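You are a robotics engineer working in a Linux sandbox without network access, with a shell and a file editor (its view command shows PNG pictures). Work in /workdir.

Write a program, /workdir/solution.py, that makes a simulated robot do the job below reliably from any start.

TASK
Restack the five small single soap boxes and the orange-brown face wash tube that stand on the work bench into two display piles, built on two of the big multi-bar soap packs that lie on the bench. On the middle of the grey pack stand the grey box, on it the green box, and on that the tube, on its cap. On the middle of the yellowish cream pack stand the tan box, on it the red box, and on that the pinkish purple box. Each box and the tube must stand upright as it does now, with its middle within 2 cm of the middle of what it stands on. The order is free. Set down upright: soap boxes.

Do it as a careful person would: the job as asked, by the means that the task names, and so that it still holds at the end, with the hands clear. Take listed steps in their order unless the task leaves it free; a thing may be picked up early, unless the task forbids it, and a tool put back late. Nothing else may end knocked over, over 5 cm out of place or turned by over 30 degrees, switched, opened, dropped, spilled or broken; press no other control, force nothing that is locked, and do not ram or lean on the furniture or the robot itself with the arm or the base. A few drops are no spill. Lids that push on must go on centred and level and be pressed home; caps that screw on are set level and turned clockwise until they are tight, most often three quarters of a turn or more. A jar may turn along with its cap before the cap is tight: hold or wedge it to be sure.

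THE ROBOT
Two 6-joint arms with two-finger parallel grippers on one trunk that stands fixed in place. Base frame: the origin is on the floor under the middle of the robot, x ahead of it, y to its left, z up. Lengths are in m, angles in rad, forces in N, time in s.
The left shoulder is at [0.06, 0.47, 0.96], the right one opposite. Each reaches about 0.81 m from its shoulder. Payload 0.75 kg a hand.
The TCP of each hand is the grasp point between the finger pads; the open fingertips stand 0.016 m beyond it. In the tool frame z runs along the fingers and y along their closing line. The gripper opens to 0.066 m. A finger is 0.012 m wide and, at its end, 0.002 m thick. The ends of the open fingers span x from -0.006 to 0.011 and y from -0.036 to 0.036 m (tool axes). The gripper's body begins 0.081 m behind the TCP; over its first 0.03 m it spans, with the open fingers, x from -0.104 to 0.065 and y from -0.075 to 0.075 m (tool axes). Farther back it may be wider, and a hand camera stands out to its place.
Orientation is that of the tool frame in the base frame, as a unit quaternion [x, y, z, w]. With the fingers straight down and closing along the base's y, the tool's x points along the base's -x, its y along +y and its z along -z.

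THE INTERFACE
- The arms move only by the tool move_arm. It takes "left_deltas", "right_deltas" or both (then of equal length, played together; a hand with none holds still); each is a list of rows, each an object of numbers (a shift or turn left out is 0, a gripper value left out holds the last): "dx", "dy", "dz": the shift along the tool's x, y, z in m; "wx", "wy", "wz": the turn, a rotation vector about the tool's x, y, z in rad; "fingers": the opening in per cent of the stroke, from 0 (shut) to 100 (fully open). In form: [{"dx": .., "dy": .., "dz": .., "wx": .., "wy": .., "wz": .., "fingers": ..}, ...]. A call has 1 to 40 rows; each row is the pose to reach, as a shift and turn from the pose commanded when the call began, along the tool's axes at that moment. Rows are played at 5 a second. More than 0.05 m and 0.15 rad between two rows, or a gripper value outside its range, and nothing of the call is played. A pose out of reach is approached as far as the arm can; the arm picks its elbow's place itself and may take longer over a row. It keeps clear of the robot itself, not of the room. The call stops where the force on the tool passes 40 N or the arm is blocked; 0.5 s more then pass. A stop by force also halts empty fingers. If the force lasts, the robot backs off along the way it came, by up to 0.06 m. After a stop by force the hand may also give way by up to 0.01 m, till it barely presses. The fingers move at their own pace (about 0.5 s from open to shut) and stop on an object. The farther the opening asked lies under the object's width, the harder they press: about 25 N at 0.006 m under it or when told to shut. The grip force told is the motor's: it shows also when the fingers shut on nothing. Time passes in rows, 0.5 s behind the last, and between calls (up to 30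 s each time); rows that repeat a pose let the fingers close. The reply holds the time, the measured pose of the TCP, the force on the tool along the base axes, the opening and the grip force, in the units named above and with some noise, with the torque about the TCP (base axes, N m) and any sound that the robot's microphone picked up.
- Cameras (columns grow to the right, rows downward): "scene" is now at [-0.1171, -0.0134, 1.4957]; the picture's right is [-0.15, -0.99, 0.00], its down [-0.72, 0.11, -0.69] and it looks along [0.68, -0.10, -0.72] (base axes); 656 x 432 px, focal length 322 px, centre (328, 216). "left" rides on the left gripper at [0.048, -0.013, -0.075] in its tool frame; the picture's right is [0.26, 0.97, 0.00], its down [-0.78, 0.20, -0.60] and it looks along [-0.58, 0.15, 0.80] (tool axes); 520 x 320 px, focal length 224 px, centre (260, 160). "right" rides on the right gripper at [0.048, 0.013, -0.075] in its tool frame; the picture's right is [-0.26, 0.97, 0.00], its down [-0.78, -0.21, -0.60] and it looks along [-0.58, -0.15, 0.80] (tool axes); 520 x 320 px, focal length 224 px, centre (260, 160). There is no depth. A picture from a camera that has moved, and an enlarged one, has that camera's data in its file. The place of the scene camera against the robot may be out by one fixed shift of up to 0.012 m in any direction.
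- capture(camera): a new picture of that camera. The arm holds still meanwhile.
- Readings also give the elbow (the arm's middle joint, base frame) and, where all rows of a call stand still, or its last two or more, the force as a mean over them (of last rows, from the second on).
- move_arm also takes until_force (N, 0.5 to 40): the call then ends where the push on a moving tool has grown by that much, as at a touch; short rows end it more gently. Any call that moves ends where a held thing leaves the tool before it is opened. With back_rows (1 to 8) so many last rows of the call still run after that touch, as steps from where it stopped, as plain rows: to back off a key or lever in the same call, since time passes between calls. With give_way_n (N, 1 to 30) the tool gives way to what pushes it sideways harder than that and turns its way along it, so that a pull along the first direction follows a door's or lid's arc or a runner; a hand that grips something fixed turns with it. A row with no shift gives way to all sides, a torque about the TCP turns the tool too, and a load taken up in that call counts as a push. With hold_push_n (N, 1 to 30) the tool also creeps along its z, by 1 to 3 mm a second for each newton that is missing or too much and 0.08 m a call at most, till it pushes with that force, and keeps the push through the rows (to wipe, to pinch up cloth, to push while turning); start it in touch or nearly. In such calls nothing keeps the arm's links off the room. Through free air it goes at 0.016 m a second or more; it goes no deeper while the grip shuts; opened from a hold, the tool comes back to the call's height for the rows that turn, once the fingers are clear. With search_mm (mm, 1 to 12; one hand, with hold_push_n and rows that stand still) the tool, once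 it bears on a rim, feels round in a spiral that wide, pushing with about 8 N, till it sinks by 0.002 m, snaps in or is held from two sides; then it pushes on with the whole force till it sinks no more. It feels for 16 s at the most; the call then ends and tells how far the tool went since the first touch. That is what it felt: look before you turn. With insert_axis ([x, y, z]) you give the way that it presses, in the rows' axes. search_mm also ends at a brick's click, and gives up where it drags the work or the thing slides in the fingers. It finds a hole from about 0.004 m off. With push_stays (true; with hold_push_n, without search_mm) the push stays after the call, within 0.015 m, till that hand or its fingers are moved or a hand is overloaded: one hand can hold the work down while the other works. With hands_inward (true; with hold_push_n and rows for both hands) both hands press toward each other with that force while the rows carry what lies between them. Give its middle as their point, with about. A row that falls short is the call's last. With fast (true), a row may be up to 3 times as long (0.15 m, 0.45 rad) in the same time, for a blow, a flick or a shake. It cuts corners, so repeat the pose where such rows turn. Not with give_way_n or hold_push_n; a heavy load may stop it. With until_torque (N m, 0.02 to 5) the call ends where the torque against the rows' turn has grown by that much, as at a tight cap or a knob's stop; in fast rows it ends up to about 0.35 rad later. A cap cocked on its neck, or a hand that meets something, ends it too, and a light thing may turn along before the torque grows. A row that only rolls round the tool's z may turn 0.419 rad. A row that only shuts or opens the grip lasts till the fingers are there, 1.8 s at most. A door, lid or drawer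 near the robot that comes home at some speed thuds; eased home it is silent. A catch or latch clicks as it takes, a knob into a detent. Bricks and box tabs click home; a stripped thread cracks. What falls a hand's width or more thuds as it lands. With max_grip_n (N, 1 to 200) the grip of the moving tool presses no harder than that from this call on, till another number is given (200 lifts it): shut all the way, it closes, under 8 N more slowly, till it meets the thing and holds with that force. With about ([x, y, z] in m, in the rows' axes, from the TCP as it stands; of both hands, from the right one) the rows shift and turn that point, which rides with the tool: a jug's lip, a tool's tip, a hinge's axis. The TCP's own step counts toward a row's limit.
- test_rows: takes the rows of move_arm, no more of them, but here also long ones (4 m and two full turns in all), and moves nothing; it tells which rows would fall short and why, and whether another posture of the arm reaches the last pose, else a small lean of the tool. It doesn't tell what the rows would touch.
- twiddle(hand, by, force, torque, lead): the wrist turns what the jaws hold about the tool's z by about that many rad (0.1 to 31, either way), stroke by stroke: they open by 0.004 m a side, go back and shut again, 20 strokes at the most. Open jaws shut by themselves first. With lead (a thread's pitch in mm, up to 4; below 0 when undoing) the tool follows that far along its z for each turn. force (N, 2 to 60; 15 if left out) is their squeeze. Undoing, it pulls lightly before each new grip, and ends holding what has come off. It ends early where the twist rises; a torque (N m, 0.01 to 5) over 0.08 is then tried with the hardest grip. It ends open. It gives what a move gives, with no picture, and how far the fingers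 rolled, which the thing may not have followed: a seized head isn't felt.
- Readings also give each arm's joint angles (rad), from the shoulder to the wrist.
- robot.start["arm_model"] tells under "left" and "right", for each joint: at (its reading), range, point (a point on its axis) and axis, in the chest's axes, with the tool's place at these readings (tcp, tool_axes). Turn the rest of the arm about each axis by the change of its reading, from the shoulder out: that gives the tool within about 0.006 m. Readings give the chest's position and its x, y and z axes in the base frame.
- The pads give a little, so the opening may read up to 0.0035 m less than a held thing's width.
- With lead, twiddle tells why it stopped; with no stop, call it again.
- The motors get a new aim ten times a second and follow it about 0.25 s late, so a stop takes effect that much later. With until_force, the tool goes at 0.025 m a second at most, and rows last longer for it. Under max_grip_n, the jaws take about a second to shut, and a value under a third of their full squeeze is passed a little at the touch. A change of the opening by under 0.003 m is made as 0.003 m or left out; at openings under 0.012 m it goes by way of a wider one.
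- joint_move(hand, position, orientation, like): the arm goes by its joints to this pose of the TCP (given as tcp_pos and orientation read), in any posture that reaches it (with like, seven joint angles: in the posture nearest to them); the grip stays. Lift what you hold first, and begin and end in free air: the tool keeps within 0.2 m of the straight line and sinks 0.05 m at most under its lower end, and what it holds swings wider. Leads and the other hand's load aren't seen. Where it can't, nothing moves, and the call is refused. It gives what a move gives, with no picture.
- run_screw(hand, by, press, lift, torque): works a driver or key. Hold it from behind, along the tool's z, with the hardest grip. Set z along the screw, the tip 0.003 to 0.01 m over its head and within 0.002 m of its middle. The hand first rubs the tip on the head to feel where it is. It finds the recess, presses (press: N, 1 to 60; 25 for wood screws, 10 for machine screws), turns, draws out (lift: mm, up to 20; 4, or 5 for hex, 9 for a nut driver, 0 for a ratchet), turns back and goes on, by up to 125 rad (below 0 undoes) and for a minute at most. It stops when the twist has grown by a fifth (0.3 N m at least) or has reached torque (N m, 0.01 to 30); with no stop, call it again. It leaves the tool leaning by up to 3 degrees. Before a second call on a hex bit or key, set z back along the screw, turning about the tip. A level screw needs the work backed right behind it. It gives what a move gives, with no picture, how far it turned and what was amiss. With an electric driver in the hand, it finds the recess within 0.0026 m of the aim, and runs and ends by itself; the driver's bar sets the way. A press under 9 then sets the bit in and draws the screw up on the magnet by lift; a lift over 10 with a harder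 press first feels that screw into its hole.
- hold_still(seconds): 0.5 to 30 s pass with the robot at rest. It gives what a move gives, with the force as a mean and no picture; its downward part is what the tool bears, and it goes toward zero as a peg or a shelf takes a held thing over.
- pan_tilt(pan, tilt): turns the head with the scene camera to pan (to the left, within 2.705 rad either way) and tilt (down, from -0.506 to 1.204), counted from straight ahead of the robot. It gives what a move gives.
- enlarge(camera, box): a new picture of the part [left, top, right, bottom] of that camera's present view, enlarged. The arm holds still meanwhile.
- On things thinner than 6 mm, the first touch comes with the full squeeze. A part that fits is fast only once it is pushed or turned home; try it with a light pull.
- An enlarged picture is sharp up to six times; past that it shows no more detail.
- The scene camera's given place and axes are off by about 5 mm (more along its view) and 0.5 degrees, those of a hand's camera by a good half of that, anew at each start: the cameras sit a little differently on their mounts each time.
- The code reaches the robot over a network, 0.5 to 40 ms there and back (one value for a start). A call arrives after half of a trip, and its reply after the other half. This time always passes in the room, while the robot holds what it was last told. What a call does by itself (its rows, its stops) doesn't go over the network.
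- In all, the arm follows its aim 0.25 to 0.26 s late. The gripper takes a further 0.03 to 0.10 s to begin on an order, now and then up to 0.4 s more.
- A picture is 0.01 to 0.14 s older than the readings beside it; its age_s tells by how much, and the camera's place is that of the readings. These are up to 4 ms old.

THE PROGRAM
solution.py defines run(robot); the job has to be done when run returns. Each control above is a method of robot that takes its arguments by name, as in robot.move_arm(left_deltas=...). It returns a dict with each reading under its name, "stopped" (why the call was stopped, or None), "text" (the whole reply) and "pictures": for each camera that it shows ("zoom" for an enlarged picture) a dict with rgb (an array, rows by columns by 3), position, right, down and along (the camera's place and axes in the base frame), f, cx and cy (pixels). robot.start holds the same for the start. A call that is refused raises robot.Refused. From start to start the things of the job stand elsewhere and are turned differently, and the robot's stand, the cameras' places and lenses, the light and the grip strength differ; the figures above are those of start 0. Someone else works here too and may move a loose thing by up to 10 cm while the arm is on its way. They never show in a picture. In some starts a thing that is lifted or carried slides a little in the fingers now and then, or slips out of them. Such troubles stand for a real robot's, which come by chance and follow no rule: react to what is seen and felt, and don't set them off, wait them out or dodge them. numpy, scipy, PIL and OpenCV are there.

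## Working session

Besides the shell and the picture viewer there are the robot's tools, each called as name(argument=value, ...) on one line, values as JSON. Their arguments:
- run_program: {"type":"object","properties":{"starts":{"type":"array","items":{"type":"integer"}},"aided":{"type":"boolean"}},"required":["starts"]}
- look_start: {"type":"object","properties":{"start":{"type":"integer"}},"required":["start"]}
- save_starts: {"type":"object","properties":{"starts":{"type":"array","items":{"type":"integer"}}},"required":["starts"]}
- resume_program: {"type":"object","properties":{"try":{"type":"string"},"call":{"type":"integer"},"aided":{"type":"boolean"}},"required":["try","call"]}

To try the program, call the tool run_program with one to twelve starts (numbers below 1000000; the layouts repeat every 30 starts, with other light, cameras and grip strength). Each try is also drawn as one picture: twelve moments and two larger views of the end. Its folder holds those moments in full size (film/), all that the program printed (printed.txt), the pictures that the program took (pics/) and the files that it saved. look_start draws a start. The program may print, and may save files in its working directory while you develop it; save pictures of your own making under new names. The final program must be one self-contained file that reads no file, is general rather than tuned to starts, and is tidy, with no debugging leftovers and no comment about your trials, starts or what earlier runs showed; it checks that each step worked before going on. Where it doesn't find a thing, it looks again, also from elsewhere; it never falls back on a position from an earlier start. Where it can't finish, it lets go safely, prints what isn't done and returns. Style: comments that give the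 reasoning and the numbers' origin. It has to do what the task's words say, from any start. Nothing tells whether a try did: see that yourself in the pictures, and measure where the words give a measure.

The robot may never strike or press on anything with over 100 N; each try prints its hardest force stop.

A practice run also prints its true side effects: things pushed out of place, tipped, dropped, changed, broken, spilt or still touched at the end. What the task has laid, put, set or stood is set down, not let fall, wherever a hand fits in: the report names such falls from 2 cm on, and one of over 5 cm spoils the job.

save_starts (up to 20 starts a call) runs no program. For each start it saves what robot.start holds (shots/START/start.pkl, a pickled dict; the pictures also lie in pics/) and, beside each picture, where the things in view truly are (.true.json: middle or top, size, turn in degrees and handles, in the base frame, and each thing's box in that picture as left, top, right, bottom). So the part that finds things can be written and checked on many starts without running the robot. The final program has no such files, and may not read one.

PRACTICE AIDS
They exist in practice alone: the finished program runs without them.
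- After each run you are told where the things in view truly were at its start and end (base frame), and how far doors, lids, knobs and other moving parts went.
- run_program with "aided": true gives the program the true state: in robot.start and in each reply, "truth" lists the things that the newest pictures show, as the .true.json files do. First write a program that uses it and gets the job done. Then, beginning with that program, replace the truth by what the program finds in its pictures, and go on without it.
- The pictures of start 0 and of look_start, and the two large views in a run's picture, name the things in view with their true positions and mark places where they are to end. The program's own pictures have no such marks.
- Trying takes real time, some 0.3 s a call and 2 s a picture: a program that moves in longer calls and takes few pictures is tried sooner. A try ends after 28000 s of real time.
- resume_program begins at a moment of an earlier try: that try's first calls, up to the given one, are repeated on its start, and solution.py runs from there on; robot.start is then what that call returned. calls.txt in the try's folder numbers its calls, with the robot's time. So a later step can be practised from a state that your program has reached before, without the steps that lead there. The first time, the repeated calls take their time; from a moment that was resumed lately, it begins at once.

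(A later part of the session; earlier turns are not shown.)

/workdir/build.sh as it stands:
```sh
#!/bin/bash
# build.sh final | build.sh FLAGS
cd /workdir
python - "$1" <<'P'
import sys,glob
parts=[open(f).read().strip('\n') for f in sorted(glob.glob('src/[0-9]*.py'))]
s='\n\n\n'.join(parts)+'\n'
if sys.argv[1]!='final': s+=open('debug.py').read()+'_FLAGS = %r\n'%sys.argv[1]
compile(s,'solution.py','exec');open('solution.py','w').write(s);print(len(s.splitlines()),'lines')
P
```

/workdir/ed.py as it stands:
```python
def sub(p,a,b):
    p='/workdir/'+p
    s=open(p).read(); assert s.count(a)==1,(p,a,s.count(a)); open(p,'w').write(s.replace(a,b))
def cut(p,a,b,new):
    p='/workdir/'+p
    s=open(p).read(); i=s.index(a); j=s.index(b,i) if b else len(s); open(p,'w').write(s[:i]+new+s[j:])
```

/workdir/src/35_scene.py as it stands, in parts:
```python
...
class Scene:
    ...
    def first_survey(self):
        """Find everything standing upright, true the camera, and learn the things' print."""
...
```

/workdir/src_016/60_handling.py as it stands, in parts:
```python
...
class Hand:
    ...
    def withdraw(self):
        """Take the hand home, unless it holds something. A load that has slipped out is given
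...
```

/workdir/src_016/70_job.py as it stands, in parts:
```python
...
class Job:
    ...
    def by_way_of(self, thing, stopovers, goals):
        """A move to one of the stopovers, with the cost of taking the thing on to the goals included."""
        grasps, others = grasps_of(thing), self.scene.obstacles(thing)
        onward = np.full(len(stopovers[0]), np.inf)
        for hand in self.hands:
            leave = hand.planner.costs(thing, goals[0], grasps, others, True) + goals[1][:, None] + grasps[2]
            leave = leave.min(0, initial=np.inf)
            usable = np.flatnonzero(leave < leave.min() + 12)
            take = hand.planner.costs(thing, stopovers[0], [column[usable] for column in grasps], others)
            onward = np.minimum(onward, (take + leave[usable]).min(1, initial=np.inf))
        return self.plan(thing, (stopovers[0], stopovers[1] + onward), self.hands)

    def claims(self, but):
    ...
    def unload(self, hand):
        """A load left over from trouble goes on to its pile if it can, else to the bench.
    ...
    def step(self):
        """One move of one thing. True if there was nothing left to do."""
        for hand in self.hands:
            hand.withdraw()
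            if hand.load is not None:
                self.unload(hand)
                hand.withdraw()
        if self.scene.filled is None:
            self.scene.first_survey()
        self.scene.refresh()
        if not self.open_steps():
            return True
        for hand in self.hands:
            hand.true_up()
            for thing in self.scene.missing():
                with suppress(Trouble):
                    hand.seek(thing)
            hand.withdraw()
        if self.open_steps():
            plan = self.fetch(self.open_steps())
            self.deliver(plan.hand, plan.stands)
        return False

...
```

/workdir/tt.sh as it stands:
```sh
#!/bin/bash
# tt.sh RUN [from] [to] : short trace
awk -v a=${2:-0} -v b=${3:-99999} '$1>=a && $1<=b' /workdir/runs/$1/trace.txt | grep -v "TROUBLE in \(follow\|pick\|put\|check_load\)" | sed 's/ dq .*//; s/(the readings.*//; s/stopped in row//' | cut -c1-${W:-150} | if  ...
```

run_program(starts=[47,72,73,75,76,78], aided=true)

```text
start 47: the program ran to its end; ended at 10 s after 7 calls; force stops 0; side effects: none; picture: runs/017_start47/film.png
truly, at the start (base frame, m): menthol soap box middle [0.483, 0.01, 0.882], turned 90.0 degrees; dusty rose soap pack middle [0.634, 0.031, 0.879], turned 87.0 degrees; shea soap box middle [0.469, -0.336, 0.882], turned 90.0 degrees; dusty lemon soap pack middle [0.59, -0.144, 0.878], turned 59.0 degrees; aloe soap box middle [0.499, 0.245, 0.882], turned 90.0 degrees; tulsi soap box middle [0.573, -0.326, 0.882], turned 90.0 degrees; honey soap box middle [0.603, -0.529, 0.882], turned 90.0 degrees; clay face wash tube middle [0.607, 0.124, 0.935], turned 163.0 degrees
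truly, at the end (base frame, m): menthol soap box middle [0.483, 0.01, 0.882], turned 90.0 degrees; dusty rose soap pack middle [0.634, 0.031, 0.879], turned 87.0 degrees; shea soap box middle [0.469, -0.336, 0.882], turned 90.0 degrees; dusty lemon soap pack middle [0.59, -0.144, 0.878], turned 59.0 degrees; aloe soap box middle [0.499, 0.245, 0.882], turned 90.0 degrees; tulsi soap box middle [0.573, -0.326, 0.882], turned 90.0 degrees; honey soap box middle [0.603, -0.529, 0.882], turned 90.0 degrees; clay face wash tube middle [0.607, 0.124, 0.935], turned 163.0 degrees
Traceback (most recent call last):
  File "solution.py", line 2035, in run
    try: _run(R)
         ~~~~^^^
  File "solution.py", line 1928, in run
    Job(robot).run()
    ~~~~~~~~~~~~~~^^
  File "solution.py", line 1915, in run
    if self.step():
       ~~~~~~~~~^^
  File "solution.py", line 2030, in _dropping
    return _step(job)
  File "solution.py", line 1877, in step
    hand.withdraw()
    ~~~~~~~~~~~~~^^
  File "solution.py", line 1649, in withdraw
    roomy = self.planner.gaps(points, radii, self.scene.obstacles())[0][0] > 0.012
            ~~~~~~~~~~~~~~~~~^^^^^^^^^^^^^^^^^^^^^^^^^^^^^^^^^^^^^^^
  File "solution.py", line 1263, in gaps
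    clutter = self.scene.look_up(self.scene.clutter, points)
  File "solution.py", line 855, in look_up
    cells = np.round((points - [MAP_X[0], MAP_Y[0], BENCH_Z]) / CELL).astype(int)[..., :table.ndim]
                                                                                        ^^^^^^^^^^
AttributeError: 'NoneType' object has no attribute 'ndim'

start 72: the program ran to its end; ended at 10 s after 7 calls; force stops 0; side effects: none; picture: runs/017_start72/film.png
truly, at the start (base frame, m): menthol soap box middle [0.427, 0.17, 0.882], turned 90.0 degrees; dusty rose soap pack middle [0.532, 0.174, 0.879], turned -157.0 degrees; shea soap box middle [0.346, -0.061, 0.882], turned 90.0 degrees; dusty lemon soap pack middle [0.514, -0.081, 0.878], turned 47.0 degrees; aloe soap box middle [0.316, 0.168, 0.882], turned 90.0 degrees; tulsi soap box middle [0.419, -0.353, 0.882], turned 90.0 degrees; honey soap box middle [0.516, -0.305, 0.882], turned 90.0 degrees; clay face wash tube middle [0.425, 0.358, 0.935], turned 74.0 degrees
truly, at the end (base frame, m): menthol soap box middle [0.427, 0.17, 0.882], turned 90.0 degrees; dusty rose soap pack middle [0.532, 0.174, 0.879], turned -157.0 degrees; shea soap box middle [0.346, -0.061, 0.882], turned 90.0 degrees; dusty lemon soap pack middle [0.514, -0.081, 0.878], turned 47.0 degrees; aloe soap box middle [0.316, 0.168, 0.882], turned 90.0 degrees; tulsi soap box middle [0.419, -0.353, 0.882], turned 90.0 degrees; honey soap box middle [0.516, -0.305, 0.882], turned 90.0 degrees; clay face wash tube middle [0.425, 0.358, 0.935], turned 74.0 degrees
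Traceback (most recent call last):
  File "solution.py", line 2035, in run
    try: _run(R)
         ~~~~^^^
  File "solution.py", line 1928, in run
    Job(robot).run()
    ~~~~~~~~~~~~~~^^
  File "solution.py", line 1915, in run
    if self.step():
       ~~~~~~~~~^^
  File "solution.py", line 2030, in _dropping
    return _step(job)
  File "solution.py", line 1877, in step
    hand.withdraw()
    ~~~~~~~~~~~~~^^
  File "solution.py", line 1649, in withdraw
    roomy = self.planner.gaps(points, radii, self.scene.obstacles())[0][0] > 0.012
            ~~~~~~~~~~~~~~~~~^^^^^^^^^^^^^^^^^^^^^^^^^^^^^^^^^^^^^^^
  File "solution.py", line 1263, in gaps
    clutter = self.scene.look_up(self.scene.clutter, points)
  File "solution.py", line 855, in look_up
    cells = np.round((points - [MAP_X[0], MAP_Y[0], BENCH_Z]) / CELL).astype(int)[..., :table.ndim]
                                                                                        ^^^^^^^^^^
AttributeError: 'NoneType' object has no attribute 'ndim'

start 73: the program ran to its end; ended at 10 s after 7 calls; force stops 0; side effects: none; picture: runs/017_start73/film.png
truly, at the start (base frame, m): menthol soap box middle [0.377, 0.261, 0.882], turned 90.0 degrees; dusty rose soap pack middle [0.563, 0.224, 0.879], turned 126.0 degrees; shea soap box middle [0.421, -0.104, 0.882], turned 90.0 degrees; dusty lemon soap pack middle [0.567, 0.002, 0.878], turned 41.0 degrees; aloe soap box middle [0.47, 0.393, 0.882], turned 90.0 degrees; tulsi soap box middle [0.414, -0.245, 0.882], turned 90.0 degrees; honey soap box middle [0.57, -0.376, 0.882], turned 90.0 degrees; clay face wash tube middle [0.544, 0.476, 0.935], turned -123.0 degrees
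truly, at the end (base frame, m): menthol soap box middle [0.377, 0.261, 0.882], turned 90.0 degrees; dusty rose soap pack middle [0.563, 0.224, 0.879], turned 126.0 degrees; shea soap box middle [0.421, -0.104, 0.882], turned 90.0 degrees; dusty lemon soap pack middle [0.567, 0.002, 0.878], turned 41.0 degrees; aloe soap box middle [0.47, 0.393, 0.882], turned 90.0 degrees; tulsi soap box middle [0.414, -0.245, 0.882], turned 90.0 degrees; honey soap box middle [0.57, -0.376, 0.882], turned 90.0 degrees; clay face wash tube middle [0.544, 0.476, 0.935], turned -123.0 degrees
Traceback (most recent call last):
  File "solution.py", line 2035, in run
    try: _run(R)
         ~~~~^^^
  File "solution.py", line 1928, in run
    Job(robot).run()
    ~~~~~~~~~~~~~~^^
  File "solution.py", line 1915, in run
    if self.step():
       ~~~~~~~~~^^
  File "solution.py", line 2030, in _dropping
    return _step(job)
  File "solution.py", line 1877, in step
    hand.withdraw()
    ~~~~~~~~~~~~~^^
  File "solution.py", line 1649, in withdraw
    roomy = self.planner.gaps(points, radii, self.scene.obstacles())[0][0] > 0.012
            ~~~~~~~~~~~~~~~~~^^^^^^^^^^^^^^^^^^^^^^^^^^^^^^^^^^^^^^^
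  File "solution.py", line 1263, in gaps
    clutter = self.scene.look_up(self.scene.clutter, points)
  File "solution.py", line 855, in look_up
    cells = np.round((points - [MAP_X[0], MAP_Y[0], BENCH_Z]) / CELL).astype(int)[..., :table.ndim]
                                                                                        ^^^^^^^^^^
AttributeError: 'NoneType' object has no attribute 'ndim'

start 75: the program ran to its end; ended at 10 s after 7 calls; force stops 0; side effects: none; picture: runs/017_start75/film.png
truly, at the start (base frame, m): menthol soap box middle [0.355, 0.032, 0.882], turned 90.0 degrees; dusty rose soap pack middle [0.529, 0.071, 0.879], turned 98.0 degrees; shea soap box middle [0.347, -0.252, 0.882], turned 90.0 degrees; dusty lemon soap pack middle [0.476, -0.156, 0.878], turned 110.0 degrees; aloe soap box middle [0.351, 0.223, 0.882], turned 90.0 degrees; tulsi soap box middle [0.328, -0.361, 0.882], turned 90.0 degrees; honey soap box middle [0.493, -0.505, 0.882], turned 90.0 degrees; clay face wash tube middle [0.455, 0.409, 0.935], turned 145.0 degrees; shelf care card middle [0.62, -0.32, 0.85], turned -90.0 degrees; sticky herbal soap pack middle [0.68, -0.13, 0.878], turned 90.0 degrees
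truly, at the end (base frame, m): menthol soap box middle [0.355, 0.032, 0.882], turned 90.0 degrees; dusty rose soap pack middle [0.529, 0.071, 0.879], turned 98.0 degrees; shea soap box middle [0.347, -0.252, 0.882], turned 90.0 degrees; dusty lemon soap pack middle [0.476, -0.156, 0.878], turned 110.0 degrees; aloe soap box middle [0.351, 0.223, 0.882], turned 90.0 degrees; tulsi soap box middle [0.328, -0.361, 0.882], turned 90.0 degrees; honey soap box middle [0.493, -0.505, 0.882], turned 90.0 degrees; clay face wash tube middle [0.455, 0.409, 0.935], turned 145.0 degrees
Traceback (most recent call last):
  File "solution.py", line 2035, in run
    try: _run(R)
         ~~~~^^^
  File "solution.py", line 1928, in run
    Job(robot).run()
    ~~~~~~~~~~~~~~^^
  File "solution.py", line 1915, in run
    if self.step():
       ~~~~~~~~~^^
  File "solution.py", line 2030, in _dropping
    return _step(job)
  File "solution.py", line 1877, in step
    hand.withdraw()
    ~~~~~~~~~~~~~^^
  File "solution.py", line 1649, in withdraw
    roomy = self.planner.gaps(points, radii, self.scene.obstacles())[0][0] > 0.012
            ~~~~~~~~~~~~~~~~~^^^^^^^^^^^^^^^^^^^^^^^^^^^^^^^^^^^^^^^
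  File "solution.py", line 1263, in gaps
    clutter = self.scene.look_up(self.scene.clutter, points)
  File "solution.py", line 855, in look_up
    cells = np.round((points - [MAP_X[0], MAP_Y[0], BENCH_Z]) / CELL).astype(int)[..., :table.ndim]
                                                                                        ^^^^^^^^^^
AttributeError: 'NoneType' object has no attribute 'ndim'

start 76: the program ran to its end; ended at 10 s after 7 calls; force stops 0; side effects: none; picture: runs/017_start76/film.png
truly, at the start (base frame, m): menthol soap box middle [0.444, -0.034, 0.882], turned 90.0 degrees; dusty rose soap pack middle [0.514, 0.103, 0.879], turned 48.0 degrees; shea soap box middle [0.369, -0.048, 0.882], turned 90.0 degrees; dusty lemon soap pack middle [0.5, -0.152, 0.878], turned -92.0 degrees; aloe soap box middle [0.39, 0.262, 0.882], turned 90.0 degrees; tulsi soap box middle [0.405, -0.432, 0.882], turned 90.0 degrees; honey soap box middle [0.517, -0.353, 0.882], turned 90.0 degrees; clay face wash tube middle [0.425, 0.408, 0.935], turned -61.0 degrees
truly, at the end (base frame, m): menthol soap box middle [0.444, -0.034, 0.882], turned 90.0 degrees; dusty rose soap pack middle [0.514, 0.103, 0.879], turned 48.0 degrees; shea soap box middle [0.369, -0.048, 0.882], turned 90.0 degrees; dusty lemon soap pack middle [0.5, -0.152, 0.878], turned -92.0 degrees; aloe soap box middle [0.39, 0.262, 0.882], turned 90.0 degrees; tulsi soap box middle [0.405, -0.432, 0.882], turned 90.0 degrees; honey soap box middle [0.517, -0.353, 0.882], turned 90.0 degrees; clay face wash tube middle [0.425, 0.408, 0.935], turned -61.0 degrees
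Traceback (most recent call last):
  File "solution.py", line 2035, in run
    try: _run(R)
         ~~~~^^^
  File "solution.py", line 1928, in run
    Job(robot).run()
    ~~~~~~~~~~~~~~^^
  File "solution.py", line 1915, in run
    if self.step():
       ~~~~~~~~~^^
  File "solution.py", line 2030, in _dropping
    return _step(job)
  File "solution.py", line 1877, in step
    hand.withdraw()
    ~~~~~~~~~~~~~^^
  File "solution.py", line 1649, in withdraw
    roomy = self.planner.gaps(points, radii, self.scene.obstacles())[0][0] > 0.012
            ~~~~~~~~~~~~~~~~~^^^^^^^^^^^^^^^^^^^^^^^^^^^^^^^^^^^^^^^
  File "solution.py", line 1263, in gaps
    clutter = self.scene.look_up(self.scene.clutter, points)
  File "solution.py", line 855, in look_up
    cells = np.round((points - [MAP_X[0], MAP_Y[0], BENCH_Z]) / CELL).astype(int)[..., :table.ndim]
                                                                                        ^^^^^^^^^^
AttributeError: 'NoneType' object has no attribute 'ndim'

start 78: the program ran to its end; ended at 10 s after 7 calls; force stops 0; side effects: none; picture: runs/017_start78/film.png
truly, at the start (base frame, m): menthol soap box middle [0.375, 0.248, 0.882], turned 90.0 degrees; dusty rose soap pack middle [0.528, 0.149, 0.879], turned 137.0 degrees; shea soap box middle [0.339, -0.033, 0.882], turned 90.0 degrees; dusty lemon soap pack middle [0.511, -0.059, 0.878], turned -16.0 degrees; aloe soap box middle [0.374, 0.373, 0.882], turned 90.0 degrees; tulsi soap box middle [0.396, -0.127, 0.882], turned 90.0 degrees; honey soap box middle [0.42, -0.333, 0.882], turned 90.0 degrees; clay face wash tube middle [0.536, 0.34, 0.935], turned -33.0 degrees; dusty aqua soap pack middle [0.67, 0.15, 0.878], turned 90.0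 degrees; shelf care card middle [0.62, -0.17, 0.85], turned -90.0 degrees
truly, at the end (base frame, m): menthol soap box middle [0.375, 0.248, 0.882], turned 90.0 degrees; dusty rose soap pack middle [0.528, 0.149, 0.879], turned 137.0 degrees; shea soap box middle [0.339, -0.033, 0.882], turned 90.0 degrees; dusty lemon soap pack middle [0.511, -0.059, 0.878], turned -16.0 degrees; aloe soap box middle [0.374, 0.373, 0.882], turned 90.0 degrees; tulsi soap box middle [0.396, -0.127, 0.882], turned 90.0 degrees; honey soap box middle [0.42, -0.333, 0.882], turned 90.0 degrees; clay face wash tube middle [0.536, 0.34, 0.935], turned -33.0 degrees
Traceback (most recent call last):
  File "solution.py", line 2035, in run
    try: _run(R)
         ~~~~^^^
  File "solution.py", line 1928, in run
    Job(robot).run()
    ~~~~~~~~~~~~~~^^
  File "solution.py", line 1915, in run
    if self.step():
       ~~~~~~~~~^^
  File "solution.py", line 2030, in _dropping
    return _step(job)
  File "solution.py", line 1877, in step
    hand.withdraw()
    ~~~~~~~~~~~~~^^
  File "solution.py", line 1649, in withdraw
    roomy = self.planner.gaps(points, radii, self.scene.obstacles())[0][0] > 0.012
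            ~~~~~~~~~~~~~~~~~^^^^^^^^^^^^^^^^^^^^^^^^^^^^^^^^^^^^^^^
  File "solution.py", line 1263, in gaps
    clutter = self.scene.look_up(self.scene.clutter, points)
  File "solution.py", line 855, in look_up
    cells = np.round((points - [MAP_X[0], MAP_Y[0], BENCH_Z]) / CELL).astype(int)[..., :table.ndim]
                                                                                        ^^^^^^^^^^
AttributeError: 'NoneType' object has no attribute 'ndim'
```

```bash
cd /workdir && python - <<'P'
from ed import *
sub('src/70_job.py','''        for hand in self.hands:
            hand.withdraw()
            if hand.load is not None:
                self.unload(hand)
                hand.withdraw()
        if self.scene.filled is None:
            self.scene.first_survey()
''','''        if self.scene.filled is None:
            self.scene.first_survey()
        for hand in self.hands:
            hand.withdraw()
            if hand.load is not None:
                self.unload(hand)
                hand.withdraw()
''')
P
./build.sh x
```

```text
2041 lines
```

run_program(starts=[47], aided=true)

```text
start 47: the program ran to its end; ended at 562 s after 515 calls; force stops 0; side effects: none; picture: runs/018_start47/film.png
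truly, at the start (base frame, m): menthol soap box middle [0.483, 0.01, 0.882], turned 90.0 degrees; dusty rose soap pack middle [0.634, 0.031, 0.879], turned 87.0 degrees; shea soap box middle [0.469, -0.336, 0.882], turned 90.0 degrees; dusty lemon soap pack middle [0.59, -0.144, 0.878], turned 59.0 degrees; aloe soap box middle [0.499, 0.245, 0.882], turned 90.0 degrees; tulsi soap box middle [0.573, -0.326, 0.882], turned 90.0 degrees; honey soap box middle [0.603, -0.529, 0.882], turned 90.0 degrees; clay face wash tube middle [0.607, 0.124, 0.935], turned 163.0 degrees
truly, at the end (base frame, m): menthol soap box middle [0.634, 0.031, 0.941], turned 170.0 degrees; dusty rose soap pack middle [0.634, 0.031, 0.879], turned 87.0 degrees; shea soap box middle [0.593, -0.141, 0.938], turned 82.0 degrees; dusty lemon soap pack middle [0.59, -0.144, 0.878], turned 59.0 degrees; aloe soap box middle [0.636, 0.031, 1.005], turned 162.0 degrees; tulsi soap box middle [0.596, -0.141, 1.002], turned 59.0 degrees; honey soap box middle [0.601, -0.142, 1.066], turned 59.0 degrees; clay face wash tube middle [0.638, 0.031, 1.122], turned 132.0 degrees
truly, parts that move: stamp's sprung foot slides from 0 (shut) to 12 (open) mm: -0 at the start, -0 to -0 on the way, -0 at the end; kitchen scale tare button slides from 0 (shut) to 2 (open) mm: -0 at the start, -0 to -0 on the way, -0 at the end; scan key slides from 0 (shut) to 2 (open) mm: -0 at the start, -0 to -0 on the way, -0 at the end; print key slides from 0 (shut) to 2 (open) mm: -0 at the start, -0 to -0 on the way, -0 at the end; label printer lid turns from 0 (shut) to 105 (open) degrees: -0 at the start, -0 to -0 on the way, -0 at the end; top pedestal drawer slides from 0 (shut) to 455 (open) mm: 0 at the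 start, 0 to 0 on the way, 0 at the end; spray bottle trigger turns from 0 (shut) to 20 (open) degrees: -0 at the start, -0 to -0 on the way, -0 at the end
Both piles stand.
```

```bash
cd /workdir && W=150 ./tt.sh 018_start47; grep END runs/018_start47/trace.txt
```

```text
 56  58.7 plan grey box -> grey box 14.9 168
 56  58.7 plan tan box -> tan box 1.8 48
 60  70.1 PICK right tan box lean 53 head 90 [0. 0. 0.] 0.066
 77  87.4 PUT [ 591.2 -141.6  937.5]
103 105.4 plan grey box -> grey box 14.9 168
103 105.4 plan red box -> red box 1.8 48
106 117.4 PICK right red box lean 45 head 89 [0. 0. 0.] 0.066
117 127.8 PUT [ 574.7 -324.3  881.7]
141 149.1 !! truth: red box moved [0.573, -0.326, 0.882] -> [0.572, -0.326, 0.913] yaw 89.0->89.0 tilt 0
143 152.7 !! truth: red box moved [0.572, -0.326, 0.913] -> [0.582, -0.251, 1.058] yaw 89.0->78.0 tilt 0
145 156.1 !! truth: red box moved [0.582, -0.251, 1.058] -> [0.595, -0.142, 1.056] yaw 78.0->60.0 tilt 1
147 156.1 PUT [ 594.3 -140.4 1001.5]
150 158.9 !! truth: red box moved [0.595, -0.142, 1.056] -> [0.594, -0.143, 1.021] yaw 60.0->60.0 tilt 1
153 160.8 !! truth: red box moved [0.594, -0.143, 1.021] -> [0.594, -0.143, 1.01] yaw 60.0->60.0 tilt 1
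166 176.0 !! truth: red box moved [0.594, -0.143, 1.01] -> [0.595, -0.141, 1.002] yaw 60.0->60.0 tilt 0
176 176.0 plan grey box -> grey box 14.9 168
176 176.0 plan purple box -> purple box 15.9 168
180 194.1 PICK left grey box lean 45 head -90 [0. 0. 0.] 0.066
186 200.6   MISS grey box [0.0 0.0 0.0|0.0 0.0 0.0] greyx0.12/5
198 214.3 PUT [550.  400.  881.7]
224 233.2 plan grey box -> grey box 10.0 48
224 233.2 plan purple box -> purple box 15.9 168
227 251.2 PICK left grey box lean 68 head -90 [18.  0. 12.] 0.066
245 276.0 PUT [635.4  32.9 940.5]
271 293.8 plan green box -> green box 9.9 48
271 293.8 plan purple box -> purple box 15.9 168
274 312.1 PICK left green box lean 60 head -90 [18.  0. 12.] 0.055
292 333.6 PUT [ 637.5   33.4 1004.5]
301 339.2   still grey box b0.59 a5 err [ 1.5  0.3 -0.5] tilt 0/0.0
319 353.5   still grey box b0.55 a26 err [ 1.4  0.3 -0.5] tilt 0/0.0
322 353.5 plan purple box -> purple box 15.9 168
325 364.9 PICK right purple box lean 15 head -90 [-18.   0.  12.] 0.055
339 392.8 PUT [ 520.  -520.   881.7]
362 410.2   still grey box b0.55 a26 err [ 1.4  0.3 -0.5] tilt 0/0.0
365 410.2 plan purple box -> purple box 1.4 48
368 417.1 PICK right purple box lean 53 head -91 [0. 0. 0.] 0.066
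388 439.2 PUT [ 597.9 -139.5 1065.5]
416 459.9   still grey box b0.55 a26 err [ 1.4  0.3 -0.5] tilt 0/0.0
419 459.9 plan tube -> tube 14.6 168
424 466.2   still grey box b0.55 a26 err [ 1.4  0.3 -0.5] tilt 0/0.0
425 466.2 PICK left tube lean 75 head -17 [0. 0. 5.] 0.066
430 470.9   still grey box b0.56 a26 err [ 1.4  0.3 -0.5] tilt 0/0.0
443 490.0 PUT [520. 200. 935.]
462 506.6   still grey box b0.56 a26 err [ 1.4  0.3 -0.5] tilt 0/0.0
465 506.6 plan tube -> tube 8.5 48
468 514.3 PICK left tube lean 83 head -91 [  0.   0. -15.] 0.066
486 538.9   still grey box b0.55 a26 err [ 1.4  0.3 -0.5] tilt 0/0.0
486 538.9 PUT [ 640.2   32.9 1121.5]
497 546.6   still grey box b0.54 a26 err [ 1.4  0.3 -0.5] tilt 0/0.0
512 560.1   still grey box b0.57 a26 err [ 1.4  0.3 -0.5] tilt 0/0.0
515 560.1 SAYS Both piles stand.
515 560.1 real 597 s, cpu 124 s, pictures 314, mem 596
515 560.1 END {'grey pack': ([0.634, 0.031, 0.879], 0), 'cream pack': ([0.59, -0.144, 0.878], 0), 'tan box': ([0.593, -0.141, 0.938], 0), 'red box': ([0.596, -0.141, 1.002], 0), 'grey box': ([0.634, 0.031, 0.941], 0), 'green box': ([0.636, 0.031, 1.005], 0), 'purple box': ([0.601, -0.142, 1.066], 0), 'tube': ([0.638, 0.031, 1.122], 0)}
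```

run_program(starts=[72,73,75,76,78,79], aided=true)

```text
start 72: the program ran to its end; ended at 339 s after 356 calls; force stops 0; side effects: none; picture: runs/019_start72/film.png
truly, at the start (base frame, m): menthol soap box middle [0.427, 0.17, 0.882], turned 90.0 degrees; dusty rose soap pack middle [0.532, 0.174, 0.879], turned -157.0 degrees; shea soap box middle [0.346, -0.061, 0.882], turned 90.0 degrees; dusty lemon soap pack middle [0.514, -0.081, 0.878], turned 47.0 degrees; aloe soap box middle [0.316, 0.168, 0.882], turned 90.0 degrees; tulsi soap box middle [0.419, -0.353, 0.882], turned 90.0 degrees; honey soap box middle [0.516, -0.305, 0.882], turned 90.0 degrees; clay face wash tube middle [0.425, 0.358, 0.935], turned 74.0 degrees
truly, at the end (base frame, m): menthol soap box middle [0.531, 0.172, 0.941], turned -52.0 degrees; dusty rose soap pack middle [0.532, 0.174, 0.879], turned -157.0 degrees; shea soap box middle [0.518, -0.079, 0.938], turned 85.0 degrees; dusty lemon soap pack middle [0.514, -0.081, 0.878], turned 47.0 degrees; aloe soap box middle [0.534, 0.172, 1.005], turned 128.0 degrees; tulsi soap box middle [0.522, -0.079, 1.002], turned 84.0 degrees; honey soap box middle [0.524, -0.08, 1.066], turned 54.0 degrees; clay face wash tube middle [0.534, 0.172, 1.122], turned -74.0 degrees; self-inking stamp middle [0.62, -0.47, 0.894], turned -90.0 degrees
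truly, parts that move: stamp's sprung foot slides from 0 (shut) to 12 (open) mm: -0 at the start, -0 to -0 on the way, -0 at the end; scan key slides from 0 (shut) to 2 (open) mm: -0 at the start, -0 to -0 on the way, -0 at the end; spray bottle trigger turns from 0 (shut) to 20 (open) degrees: -0 at the start, -0 to -0 on the way, -0 at the end; kitchen scale tare button slides from 0 (shut) to 2 (open) mm: -0 at the start, -0 to -0 on the way, -0 at the end; print key slides from 0 (shut) to 2 (open) mm: -0 at the start, -0 to -0 on the way, -0 at the end; top pedestal drawer slides from 0 (shut) to 455 (open) mm: 0 at the start, 0 to 0 on the way, 0 at the end
Both piles stand.

start 73: the program ran to its end; ended at 366 s after 369 calls; force stops 0; side effects: none; picture: runs/019_start73/film.png
truly, at the start (base frame, m): menthol soap box middle [0.377, 0.261, 0.882], turned 90.0 degrees; dusty rose soap pack middle [0.563, 0.224, 0.879], turned 126.0 degrees; shea soap box middle [0.421, -0.104, 0.882], turned 90.0 degrees; dusty lemon soap pack middle [0.567, 0.002, 0.878], turned 41.0 degrees; aloe soap box middle [0.47, 0.393, 0.882], turned 90.0 degrees; tulsi soap box middle [0.414, -0.245, 0.882], turned 90.0 degrees; honey soap box middle [0.57, -0.376, 0.882], turned 90.0 degrees; clay face wash tube middle [0.544, 0.476, 0.935], turned -123.0 degrees
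truly, at the end (base frame, m): menthol soap box middle [0.564, 0.222, 0.941], turned -91.0 degrees; dusty rose soap pack middle [0.563, 0.224, 0.879], turned 126.0 degrees; shea soap box middle [0.567, 0.002, 0.938], turned 123.0 degrees; dusty lemon soap pack middle [0.567, 0.002, 0.878], turned 41.0 degrees; aloe soap box middle [0.567, 0.222, 1.005], turned -76.0 degrees; tulsi soap box middle [0.57, 0.002, 1.002], turned 55.0 degrees; honey soap box middle [0.572, 0.003, 1.066], turned 55.0 degrees; clay face wash tube middle [0.57, 0.222, 1.122], turned 104.0 degrees
truly, parts that move: stamp's sprung foot slides from 0 (shut) to 12 (open) mm: -0 at the start, -0 to -0 on the way, -0 at the end; scan key slides from 0 (shut) to 2 (open) mm: -0 at the start, -0 to -0 on the way, -0 at the end; label printer lid turns from 0 (shut) to 105 (open) degrees: -0 at the start, -0 to -0 on the way, -0 at the end; spray bottle trigger turns from 0 (shut) to 20 (open) degrees: -0 at the start, -0 to -0 on the way, -0 at the end; kitchen scale tare button slides from 0 (shut) to 2 (open) mm: -0 at the start, -0 to -0 on the way, -0 at the end; print key slides from 0 (shut) to 2 (open) mm: -0 at the start, -0 to -0 on the way, -0 at the end; top pedestal drawer slides from 0 (shut) to 455 (open) mm: 0 at the start, 0 to 0 on the way, 0 at the end
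Both piles stand.

start 75: the program ran to its end; ended at 339 s after 352 calls; force stops 0; side effects: none; picture: runs/019_start75/film.png
truly, at the start (base frame, m): menthol soap box middle [0.355, 0.032, 0.882], turned 90.0 degrees; dusty rose soap pack middle [0.529, 0.071, 0.879], turned 98.0 degrees; shea soap box middle [0.347, -0.252, 0.882], turned 90.0 degrees; dusty lemon soap pack middle [0.476, -0.156, 0.878], turned 110.0 degrees; aloe soap box middle [0.351, 0.223, 0.882], turned 90.0 degrees; tulsi soap box middle [0.328, -0.361, 0.882], turned 90.0 degrees; honey soap box middle [0.493, -0.505, 0.882], turned 90.0 degrees; clay face wash tube middle [0.455, 0.409, 0.935], turned 145.0 degrees; shelf care card middle [0.62, -0.32, 0.85], turned -90.0 degrees; sticky herbal soap pack middle [0.68, -0.13, 0.878], turned 90.0 degrees
truly, at the end (base frame, m): menthol soap box middle [0.529, 0.069, 0.941], turned 114.0 degrees; dusty rose soap pack middle [0.529, 0.071, 0.879], turned 98.0 degrees; shea soap box middle [0.478, -0.155, 0.938], turned 178.0 degrees; dusty lemon soap pack middle [0.476, -0.156, 0.878], turned 110.0 degrees; aloe soap box middle [0.529, 0.068, 1.005], turned 114.0 degrees; tulsi soap box middle [0.477, -0.154, 1.002], turned -1.0 degrees; honey soap box middle [0.479, -0.155, 1.066], turned 29.0 degrees; clay face wash tube middle [0.53, 0.068, 1.122], turned 105.0 degrees
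truly, parts that move: stamp's sprung foot slides from 0 (shut) to 12 (open) mm: -0 at the start, -0 to -0 on the way, -0 at the end; print key slides from 0 (shut) to 2 (open) mm: -0 at the start, -0 to -0 on the way, -0 at the end; label printer lid turns from 0 (shut) to 105 (open) degrees: -0 at the start, -0 to -0 on the way, -0 at the end; scan key slides from 0 (shut) to 2 (open) mm: -0 at the start, -0 to -0 on the way, -0 at the end; kitchen scale tare button slides from 0 (shut) to 2 (open) mm: -0 at the start, -0 to -0 on the way, -0 at the end; top pedestal drawer slides from 0 (shut) to 455 (open) mm: 0 at the start, 0 to 0 on the way, 0 at the end; spray bottle trigger turns from 0 (shut) to 20 (open) degrees: -0 at the start, -0 to -0 on the way, -0 at the end
Both piles stand.

start 76: the program ran to its end; ended at 336 s after 366 calls; force stops 0; side effects: none; picture: runs/019_start76/film.png
truly, at the start (base frame, m): menthol soap box middle [0.444, -0.034, 0.882], turned 90.0 degrees; dusty rose soap pack middle [0.514, 0.103, 0.879], turned 48.0 degrees; shea soap box middle [0.369, -0.048, 0.882], turned 90.0 degrees; dusty lemon soap pack middle [0.5, -0.152, 0.878], turned -92.0 degrees; aloe soap box middle [0.39, 0.262, 0.882], turned 90.0 degrees; tulsi soap box middle [0.405, -0.432, 0.882], turned 90.0 degrees; honey soap box middle [0.517, -0.353, 0.882], turned 90.0 degrees; clay face wash tube middle [0.425, 0.408, 0.935], turned -61.0 degrees
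truly, at the end (base frame, m): menthol soap box middle [0.515, 0.102, 0.941], turned 108.0 degrees; dusty rose soap pack middle [0.514, 0.103, 0.879], turned 48.0 degrees; shea soap box middle [0.501, -0.151, 0.938], turned 80.0 degrees; dusty lemon soap pack middle [0.5, -0.152, 0.878], turned -93.0 degrees; aloe soap box middle [0.515, 0.102, 1.005], turned -72.0 degrees; tulsi soap box middle [0.503, -0.15, 1.002], turned -93.0 degrees; honey soap box middle [0.505, -0.151, 1.066], turned 58.0 degrees; clay face wash tube middle [0.515, 0.101, 1.122], turned -79.0 degrees
truly, parts that move: stamp's sprung foot slides from 0 (shut) to 12 (open) mm: -0 at the start, -0 to -0 on the way, -0 at the end; scan key slides from 0 (shut) to 2 (open) mm: -0 at the start, -0 to -0 on the way, -0 at the end; print key slides from 0 (shut) to 2 (open) mm: -0 at the start, -0 to -0 on the way, -0 at the end; label printer lid turns from 0 (shut) to 105 (open) degrees: -0 at the start, -0 to -0 on the way, -0 at the end; kitchen scale tare button slides from 0 (shut) to 2 (open) mm: -0 at the start, -0 to -0 on the way, -0 at the end; spray bottle trigger turns from 0 (shut) to 20 (open) degrees: -0 at the start, -0 to -0 on the way, -0 at the end; top pedestal drawer slides from 0 (shut) to 455 (open) mm: 0 at the start, 0 to 0 on the way, 0 at the end
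Both piles stand.

start 78: the program ran to its end; ended at 370 s after 388 calls; force stops 0; side effects: none; picture: runs/019_start78/film.png
truly, at the start (base frame, m): menthol soap box middle [0.375, 0.248, 0.882], turned 90.0 degrees; dusty rose soap pack middle [0.528, 0.149, 0.879], turned 137.0 degrees; shea soap box middle [0.339, -0.033, 0.882], turned 90.0 degrees; dusty lemon soap pack middle [0.511, -0.059, 0.878], turned -16.0 degrees; aloe soap box middle [0.374, 0.373, 0.882], turned 90.0 degrees; tulsi soap box middle [0.396, -0.127, 0.882], turned 90.0 degrees; honey soap box middle [0.42, -0.333, 0.882], turned 90.0 degrees; clay face wash tube middle [0.536, 0.34, 0.935], turned -33.0 degrees; dusty aqua soap pack middle [0.67, 0.15, 0.878], turned 90.0 degrees; shelf care card middle [0.62, -0.17, 0.85], turned -90.0 degrees
truly, at the end (base frame, m): menthol soap box middle [0.531, 0.146, 0.941], turned -79.0 degrees; dusty rose soap pack middle [0.528, 0.149, 0.879], turned 137.0 degrees; shea soap box middle [0.512, -0.059, 0.938], turned 113.0 degrees; dusty lemon soap pack middle [0.511, -0.059, 0.878], turned -16.0 degrees; aloe soap box middle [0.534, 0.147, 1.005], turned 107.0 degrees; tulsi soap box middle [0.512, -0.059, 1.002], turned 83.0 degrees; honey soap box middle [0.513, -0.06, 1.066], turned -112.0 degrees; clay face wash tube middle [0.536, 0.145, 1.122], turned -79.0 degrees
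truly, parts that move: stamp's sprung foot slides from 0 (shut) to 12 (open) mm: -0 at the start, -0 to -0 on the way, -0 at the end; print key slides from 0 (shut) to 2 (open) mm: -0 at the start, -0 to -0 on the way, -0 at the end; kitchen scale tare button slides from 0 (shut) to 2 (open) mm: -0 at the start, -0 to -0 on the way, -0 at the end; scan key slides from 0 (shut) to 2 (open) mm: -0 at the start, -0 to -0 on the way, -0 at the end; top pedestal drawer slides from 0 (shut) to 455 (open) mm: 0 at the start, 0 to 0 on the way, 0 at the end; spray bottle trigger turns from 0 (shut) to 20 (open) degrees: -0 at the start, -0 to -0 on the way, -0 at the end
Both piles stand.

start 79: the program ran to its end; ended at 345 s after 375 calls; force stops 0; side effects: none; picture: runs/019_start79/film.png
truly, at the start (base frame, m): menthol soap box middle [0.329, 0.112, 0.882], turned 90.0 degrees; dusty rose soap pack middle [0.474, 0.154, 0.879], turned -86.0 degrees; shea soap box middle [0.354, -0.007, 0.882], turned 90.0 degrees; dusty lemon soap pack middle [0.491, -0.017, 0.878], turned -144.0 degrees; aloe soap box middle [0.344, 0.277, 0.882], turned 90.0 degrees; tulsi soap box middle [0.335, -0.202, 0.882], turned 90.0 degrees; honey soap box middle [0.417, -0.219, 0.882], turned 90.0 degrees; clay face wash tube middle [0.42, 0.246, 0.935], turned 59.0 degrees
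truly, at the end (base frame, m): menthol soap box middle [0.476, 0.152, 0.941], turned 169.0 degrees; dusty rose soap pack middle [0.474, 0.154, 0.879], turned -86.0 degrees; shea soap box middle [0.493, -0.016, 0.938], turned 65.0 degrees; dusty lemon soap pack middle [0.491, -0.017, 0.878], turned -144.0 degrees; aloe soap box middle [0.477, 0.152, 1.005], turned 169.0 degrees; tulsi soap box middle [0.492, -0.014, 1.002], turned -114.0 degrees; honey soap box middle [0.493, -0.014, 1.066], turned 66.0 degrees; clay face wash tube middle [0.477, 0.152, 1.122], turned 101.0 degrees
truly, parts that move: stamp's sprung foot slides from 0 (shut) to 12 (open) mm: -0 at the start, -0 to -0 on the way, -0 at the end; scan key slides from 0 (shut) to 2 (open) mm: -0 at the start, -0 to -0 on the way, -0 at the end; kitchen scale tare button slides from 0 (shut) to 2 (open) mm: -0 at the start, -0 to -0 on the way, -0 at the end
Both piles stand.
```

```bash
cd /workdir && for s in 72 73 75 76 78 79; do echo == $s; W=130 ./tt.sh 019_start$s | grep -v "plan\|PUT\|still .* b0.[5-9]"; grep "  load" runs/019_start$s/trace.txt | awk '{gsub(/[\[\]|]/," "); if (($4^2+$5^2+$6^2)>9) print}' | cut -c1-120; done; awk 'length>110' src/*.py | wc -l; awk 'length>120' src/*.py | wc -l
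```

```text
== 72
 63  67.6 PICK left grey box lean 15 head 90 [ 0.  0. 12.] 0.066
110 111.6 PICK right tan box lean 53 head 90 [0. 0. 0.] 0.066
159 157.2 PICK left green box lean 45 head -90 [0. 0. 0.] 0.066
211 203.3 PICK right red box lean 53 head 90 [0. 0. 0.] 0.066
263 251.2 PICK right purple box lean 45 head 90 [ 0.  0. 12.] 0.066
312 294.8 PICK left tube lean 75 head 74 [  0.   0. -15.] 0.066
356 337.2 SAYS Both piles stand.
356 337.2 real 475 s, cpu 56 s, pictures 224, mem 621
228 222.7   load  3.3 -0.1 1.8 0.0 -3.4 -0.0  b1.29 a17 w36.3 err  -0.9 -0.5 -1.5  tilt 6/5.1
== 73
 61  66.5 PICK left grey box lean 53 head 90 [0. 0. 0.] 0.066
 64  70.9   MISS grey box [0.0 0.0 0.0|0.0 0.0 0.0] greyx-0.10/4
 68  73.8   MISS grey box [0.0 0.0 0.0|0.0 0.0 0.0] greyx-0.10/4
 71  75.8   MISS grey box [0.0 0.0 0.0|0.0 0.0 0.0] greyx0.08/4
114 121.4 PICK left tan box lean 53 head -90 [ 0.  0. 12.] 0.066
163 164.1 PICK left green box lean 38 head 90 [0. 0. 0.] 0.066
218 217.2 PICK right red box lean 60 head 90 [ 0.  0. 12.] 0.066
270 271.5 PICK right purple box lean 68 head 90 [-18.   0.  12.] 0.066
322 319.1 PICK left tube lean 75 head 57 [0. 0. 5.] 0.066
324 322.9   still tube b1.08 a6 err [1.2 0.2 0. ] tilt 0/0.0
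369 364.1 SAYS Both piles stand.
369 364.1 real 515 s, cpu 65 s, pictures 228, mem 629
== 75
 57  66.4 PICK left grey box lean 38 head -90 [0. 0. 0.] 0.066
105 112.3 PICK right tan box lean 15 head -90 [0. 0. 0.] 0.066
153 156.2 PICK left green box lean 45 head -90 [0. 0. 0.] 0.066
209 207.1 PICK right red box lean 23 head 90 [0. 0. 0.] 0.066
256 251.4 PICK right purple box lean 30 head 90 [0. 0. 0.] 0.066
308 298.1 PICK left tube lean 75 head -35 [  0.   0. -15.] 0.066
352 337.2 SAYS Both piles stand.
352 337.2 real 472 s, cpu 58 s, pictures 217, mem 629
== 76
 67  67.8 PICK left grey box lean 45 head -90 [ 0.  0. 12.] 0.055
119 113.1 PICK right tan box lean 15 head 90 [0. 0. 0.] 0.066
165 152.6 PICK left green box lean 45 head 90 [0. 0. 0.] 0.066
218 202.8 PICK right red box lean 38 head -90 [0. 0. 0.] 0.066
270 252.2 PICK right purple box lean 30 head 90 [0. 0. 0.] 0.066
323 296.7 PICK left tube lean 75 head -62 [0. 0. 5.] 0.066
366 333.9 SAYS Both piles stand.
366 333.9 real 471 s, cpu 58 s, pictures 232, mem 601
== 78
 62  68.4 PICK left grey box lean 45 head 90 [0. 0. 0.] 0.066
114 121.7 PICK left tan box lean 53 head -91 [0. 0. 0.] 0.066
167 169.7 PICK left green box lean 38 head -90 [0. 0. 0.] 0.066
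217 214.2 PICK right red box lean 45 head 89 [0. 0. 0.] 0.066
267 257.5 PICK right purple box lean 53 head -91 [0. 0. 0.] 0.066
319 304.5 PICK left tube lean 68 head -34 [0. 0. 5.] 0.066
354 341.2 !! truth: tube moved [0.538, 0.34, 0.935] -> [0.538, 0.34, 0.967] yaw -33.0->-33.0 tilt 0
356 345.6 !! truth: tube moved [0.538, 0.34, 0.967] -> [0.542, 0.25, 1.171] yaw -33.0->-52.0 tilt 0
358 349.4 !! truth: tube moved [0.542, 0.25, 1.171] -> [0.534, 0.149, 1.185] yaw -52.0->-81.0 tilt 2
365 354.5 !! truth: tube moved [0.534, 0.149, 1.185] -> [0.536, 0.147, 1.141] yaw -81.0->-80.0 tilt 0
367 356.0 !! truth: tube moved [0.536, 0.147, 1.141] -> [0.535, 0.146, 1.128] yaw -80.0->-80.0 tilt 0
378 369.0 !! truth: tube moved [0.535, 0.146, 1.128] -> [0.536, 0.145, 1.122] yaw -80.0->-79.0 tilt 0
388 369.0 SAYS Both piles stand.
388 369.0 real 520 s, cpu 63 s, pictures 235, mem 624
 88  98.2   load  3.2 -0.2 2.7 0.0 -2.1 -0.0  b0.96 a18 w36.2 err  -0.5 -1.6  1.1  tilt 2/2.1
335 321.3   load  16.9 0.0 5.5 -0.0 -0.2 -0.1  b1.16 a66 w28.5 err   1.5 -1.2  0.7  tilt 1/0.3
== 79
 50  46.0   still purple box b0.41 a7 err [ 1.5  0.1 -0.3] tilt 0/0.0
 67  68.4 PICK left grey box lean 15 head -90 [0. 0. 0.] 0.066
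120 116.3 PICK right tan box lean 38 head 90 [ 0.  0. 12.] 0.066
168 157.0 PICK left green box lean 23 head -90 [0. 0. 0.] 0.066
196 183.3   still grey box b0.44 a80 err [ 0.6 -0.2 -0.5] tilt 0/0.0
219 203.8 PICK right red box lean 45 head -90 [0. 0. 0.] 0.055
272 254.4 PICK right purple box lean 53 head 90 [0. 0. 0.] 0.066
328 302.3 PICK left tube lean 75 head -121 [0. 0. 5.] 0.066
375 342.7 SAYS Both piles stand.
375 342.7 real 491 s, cpu 63 s, pictures 241, mem 603
48
8
```

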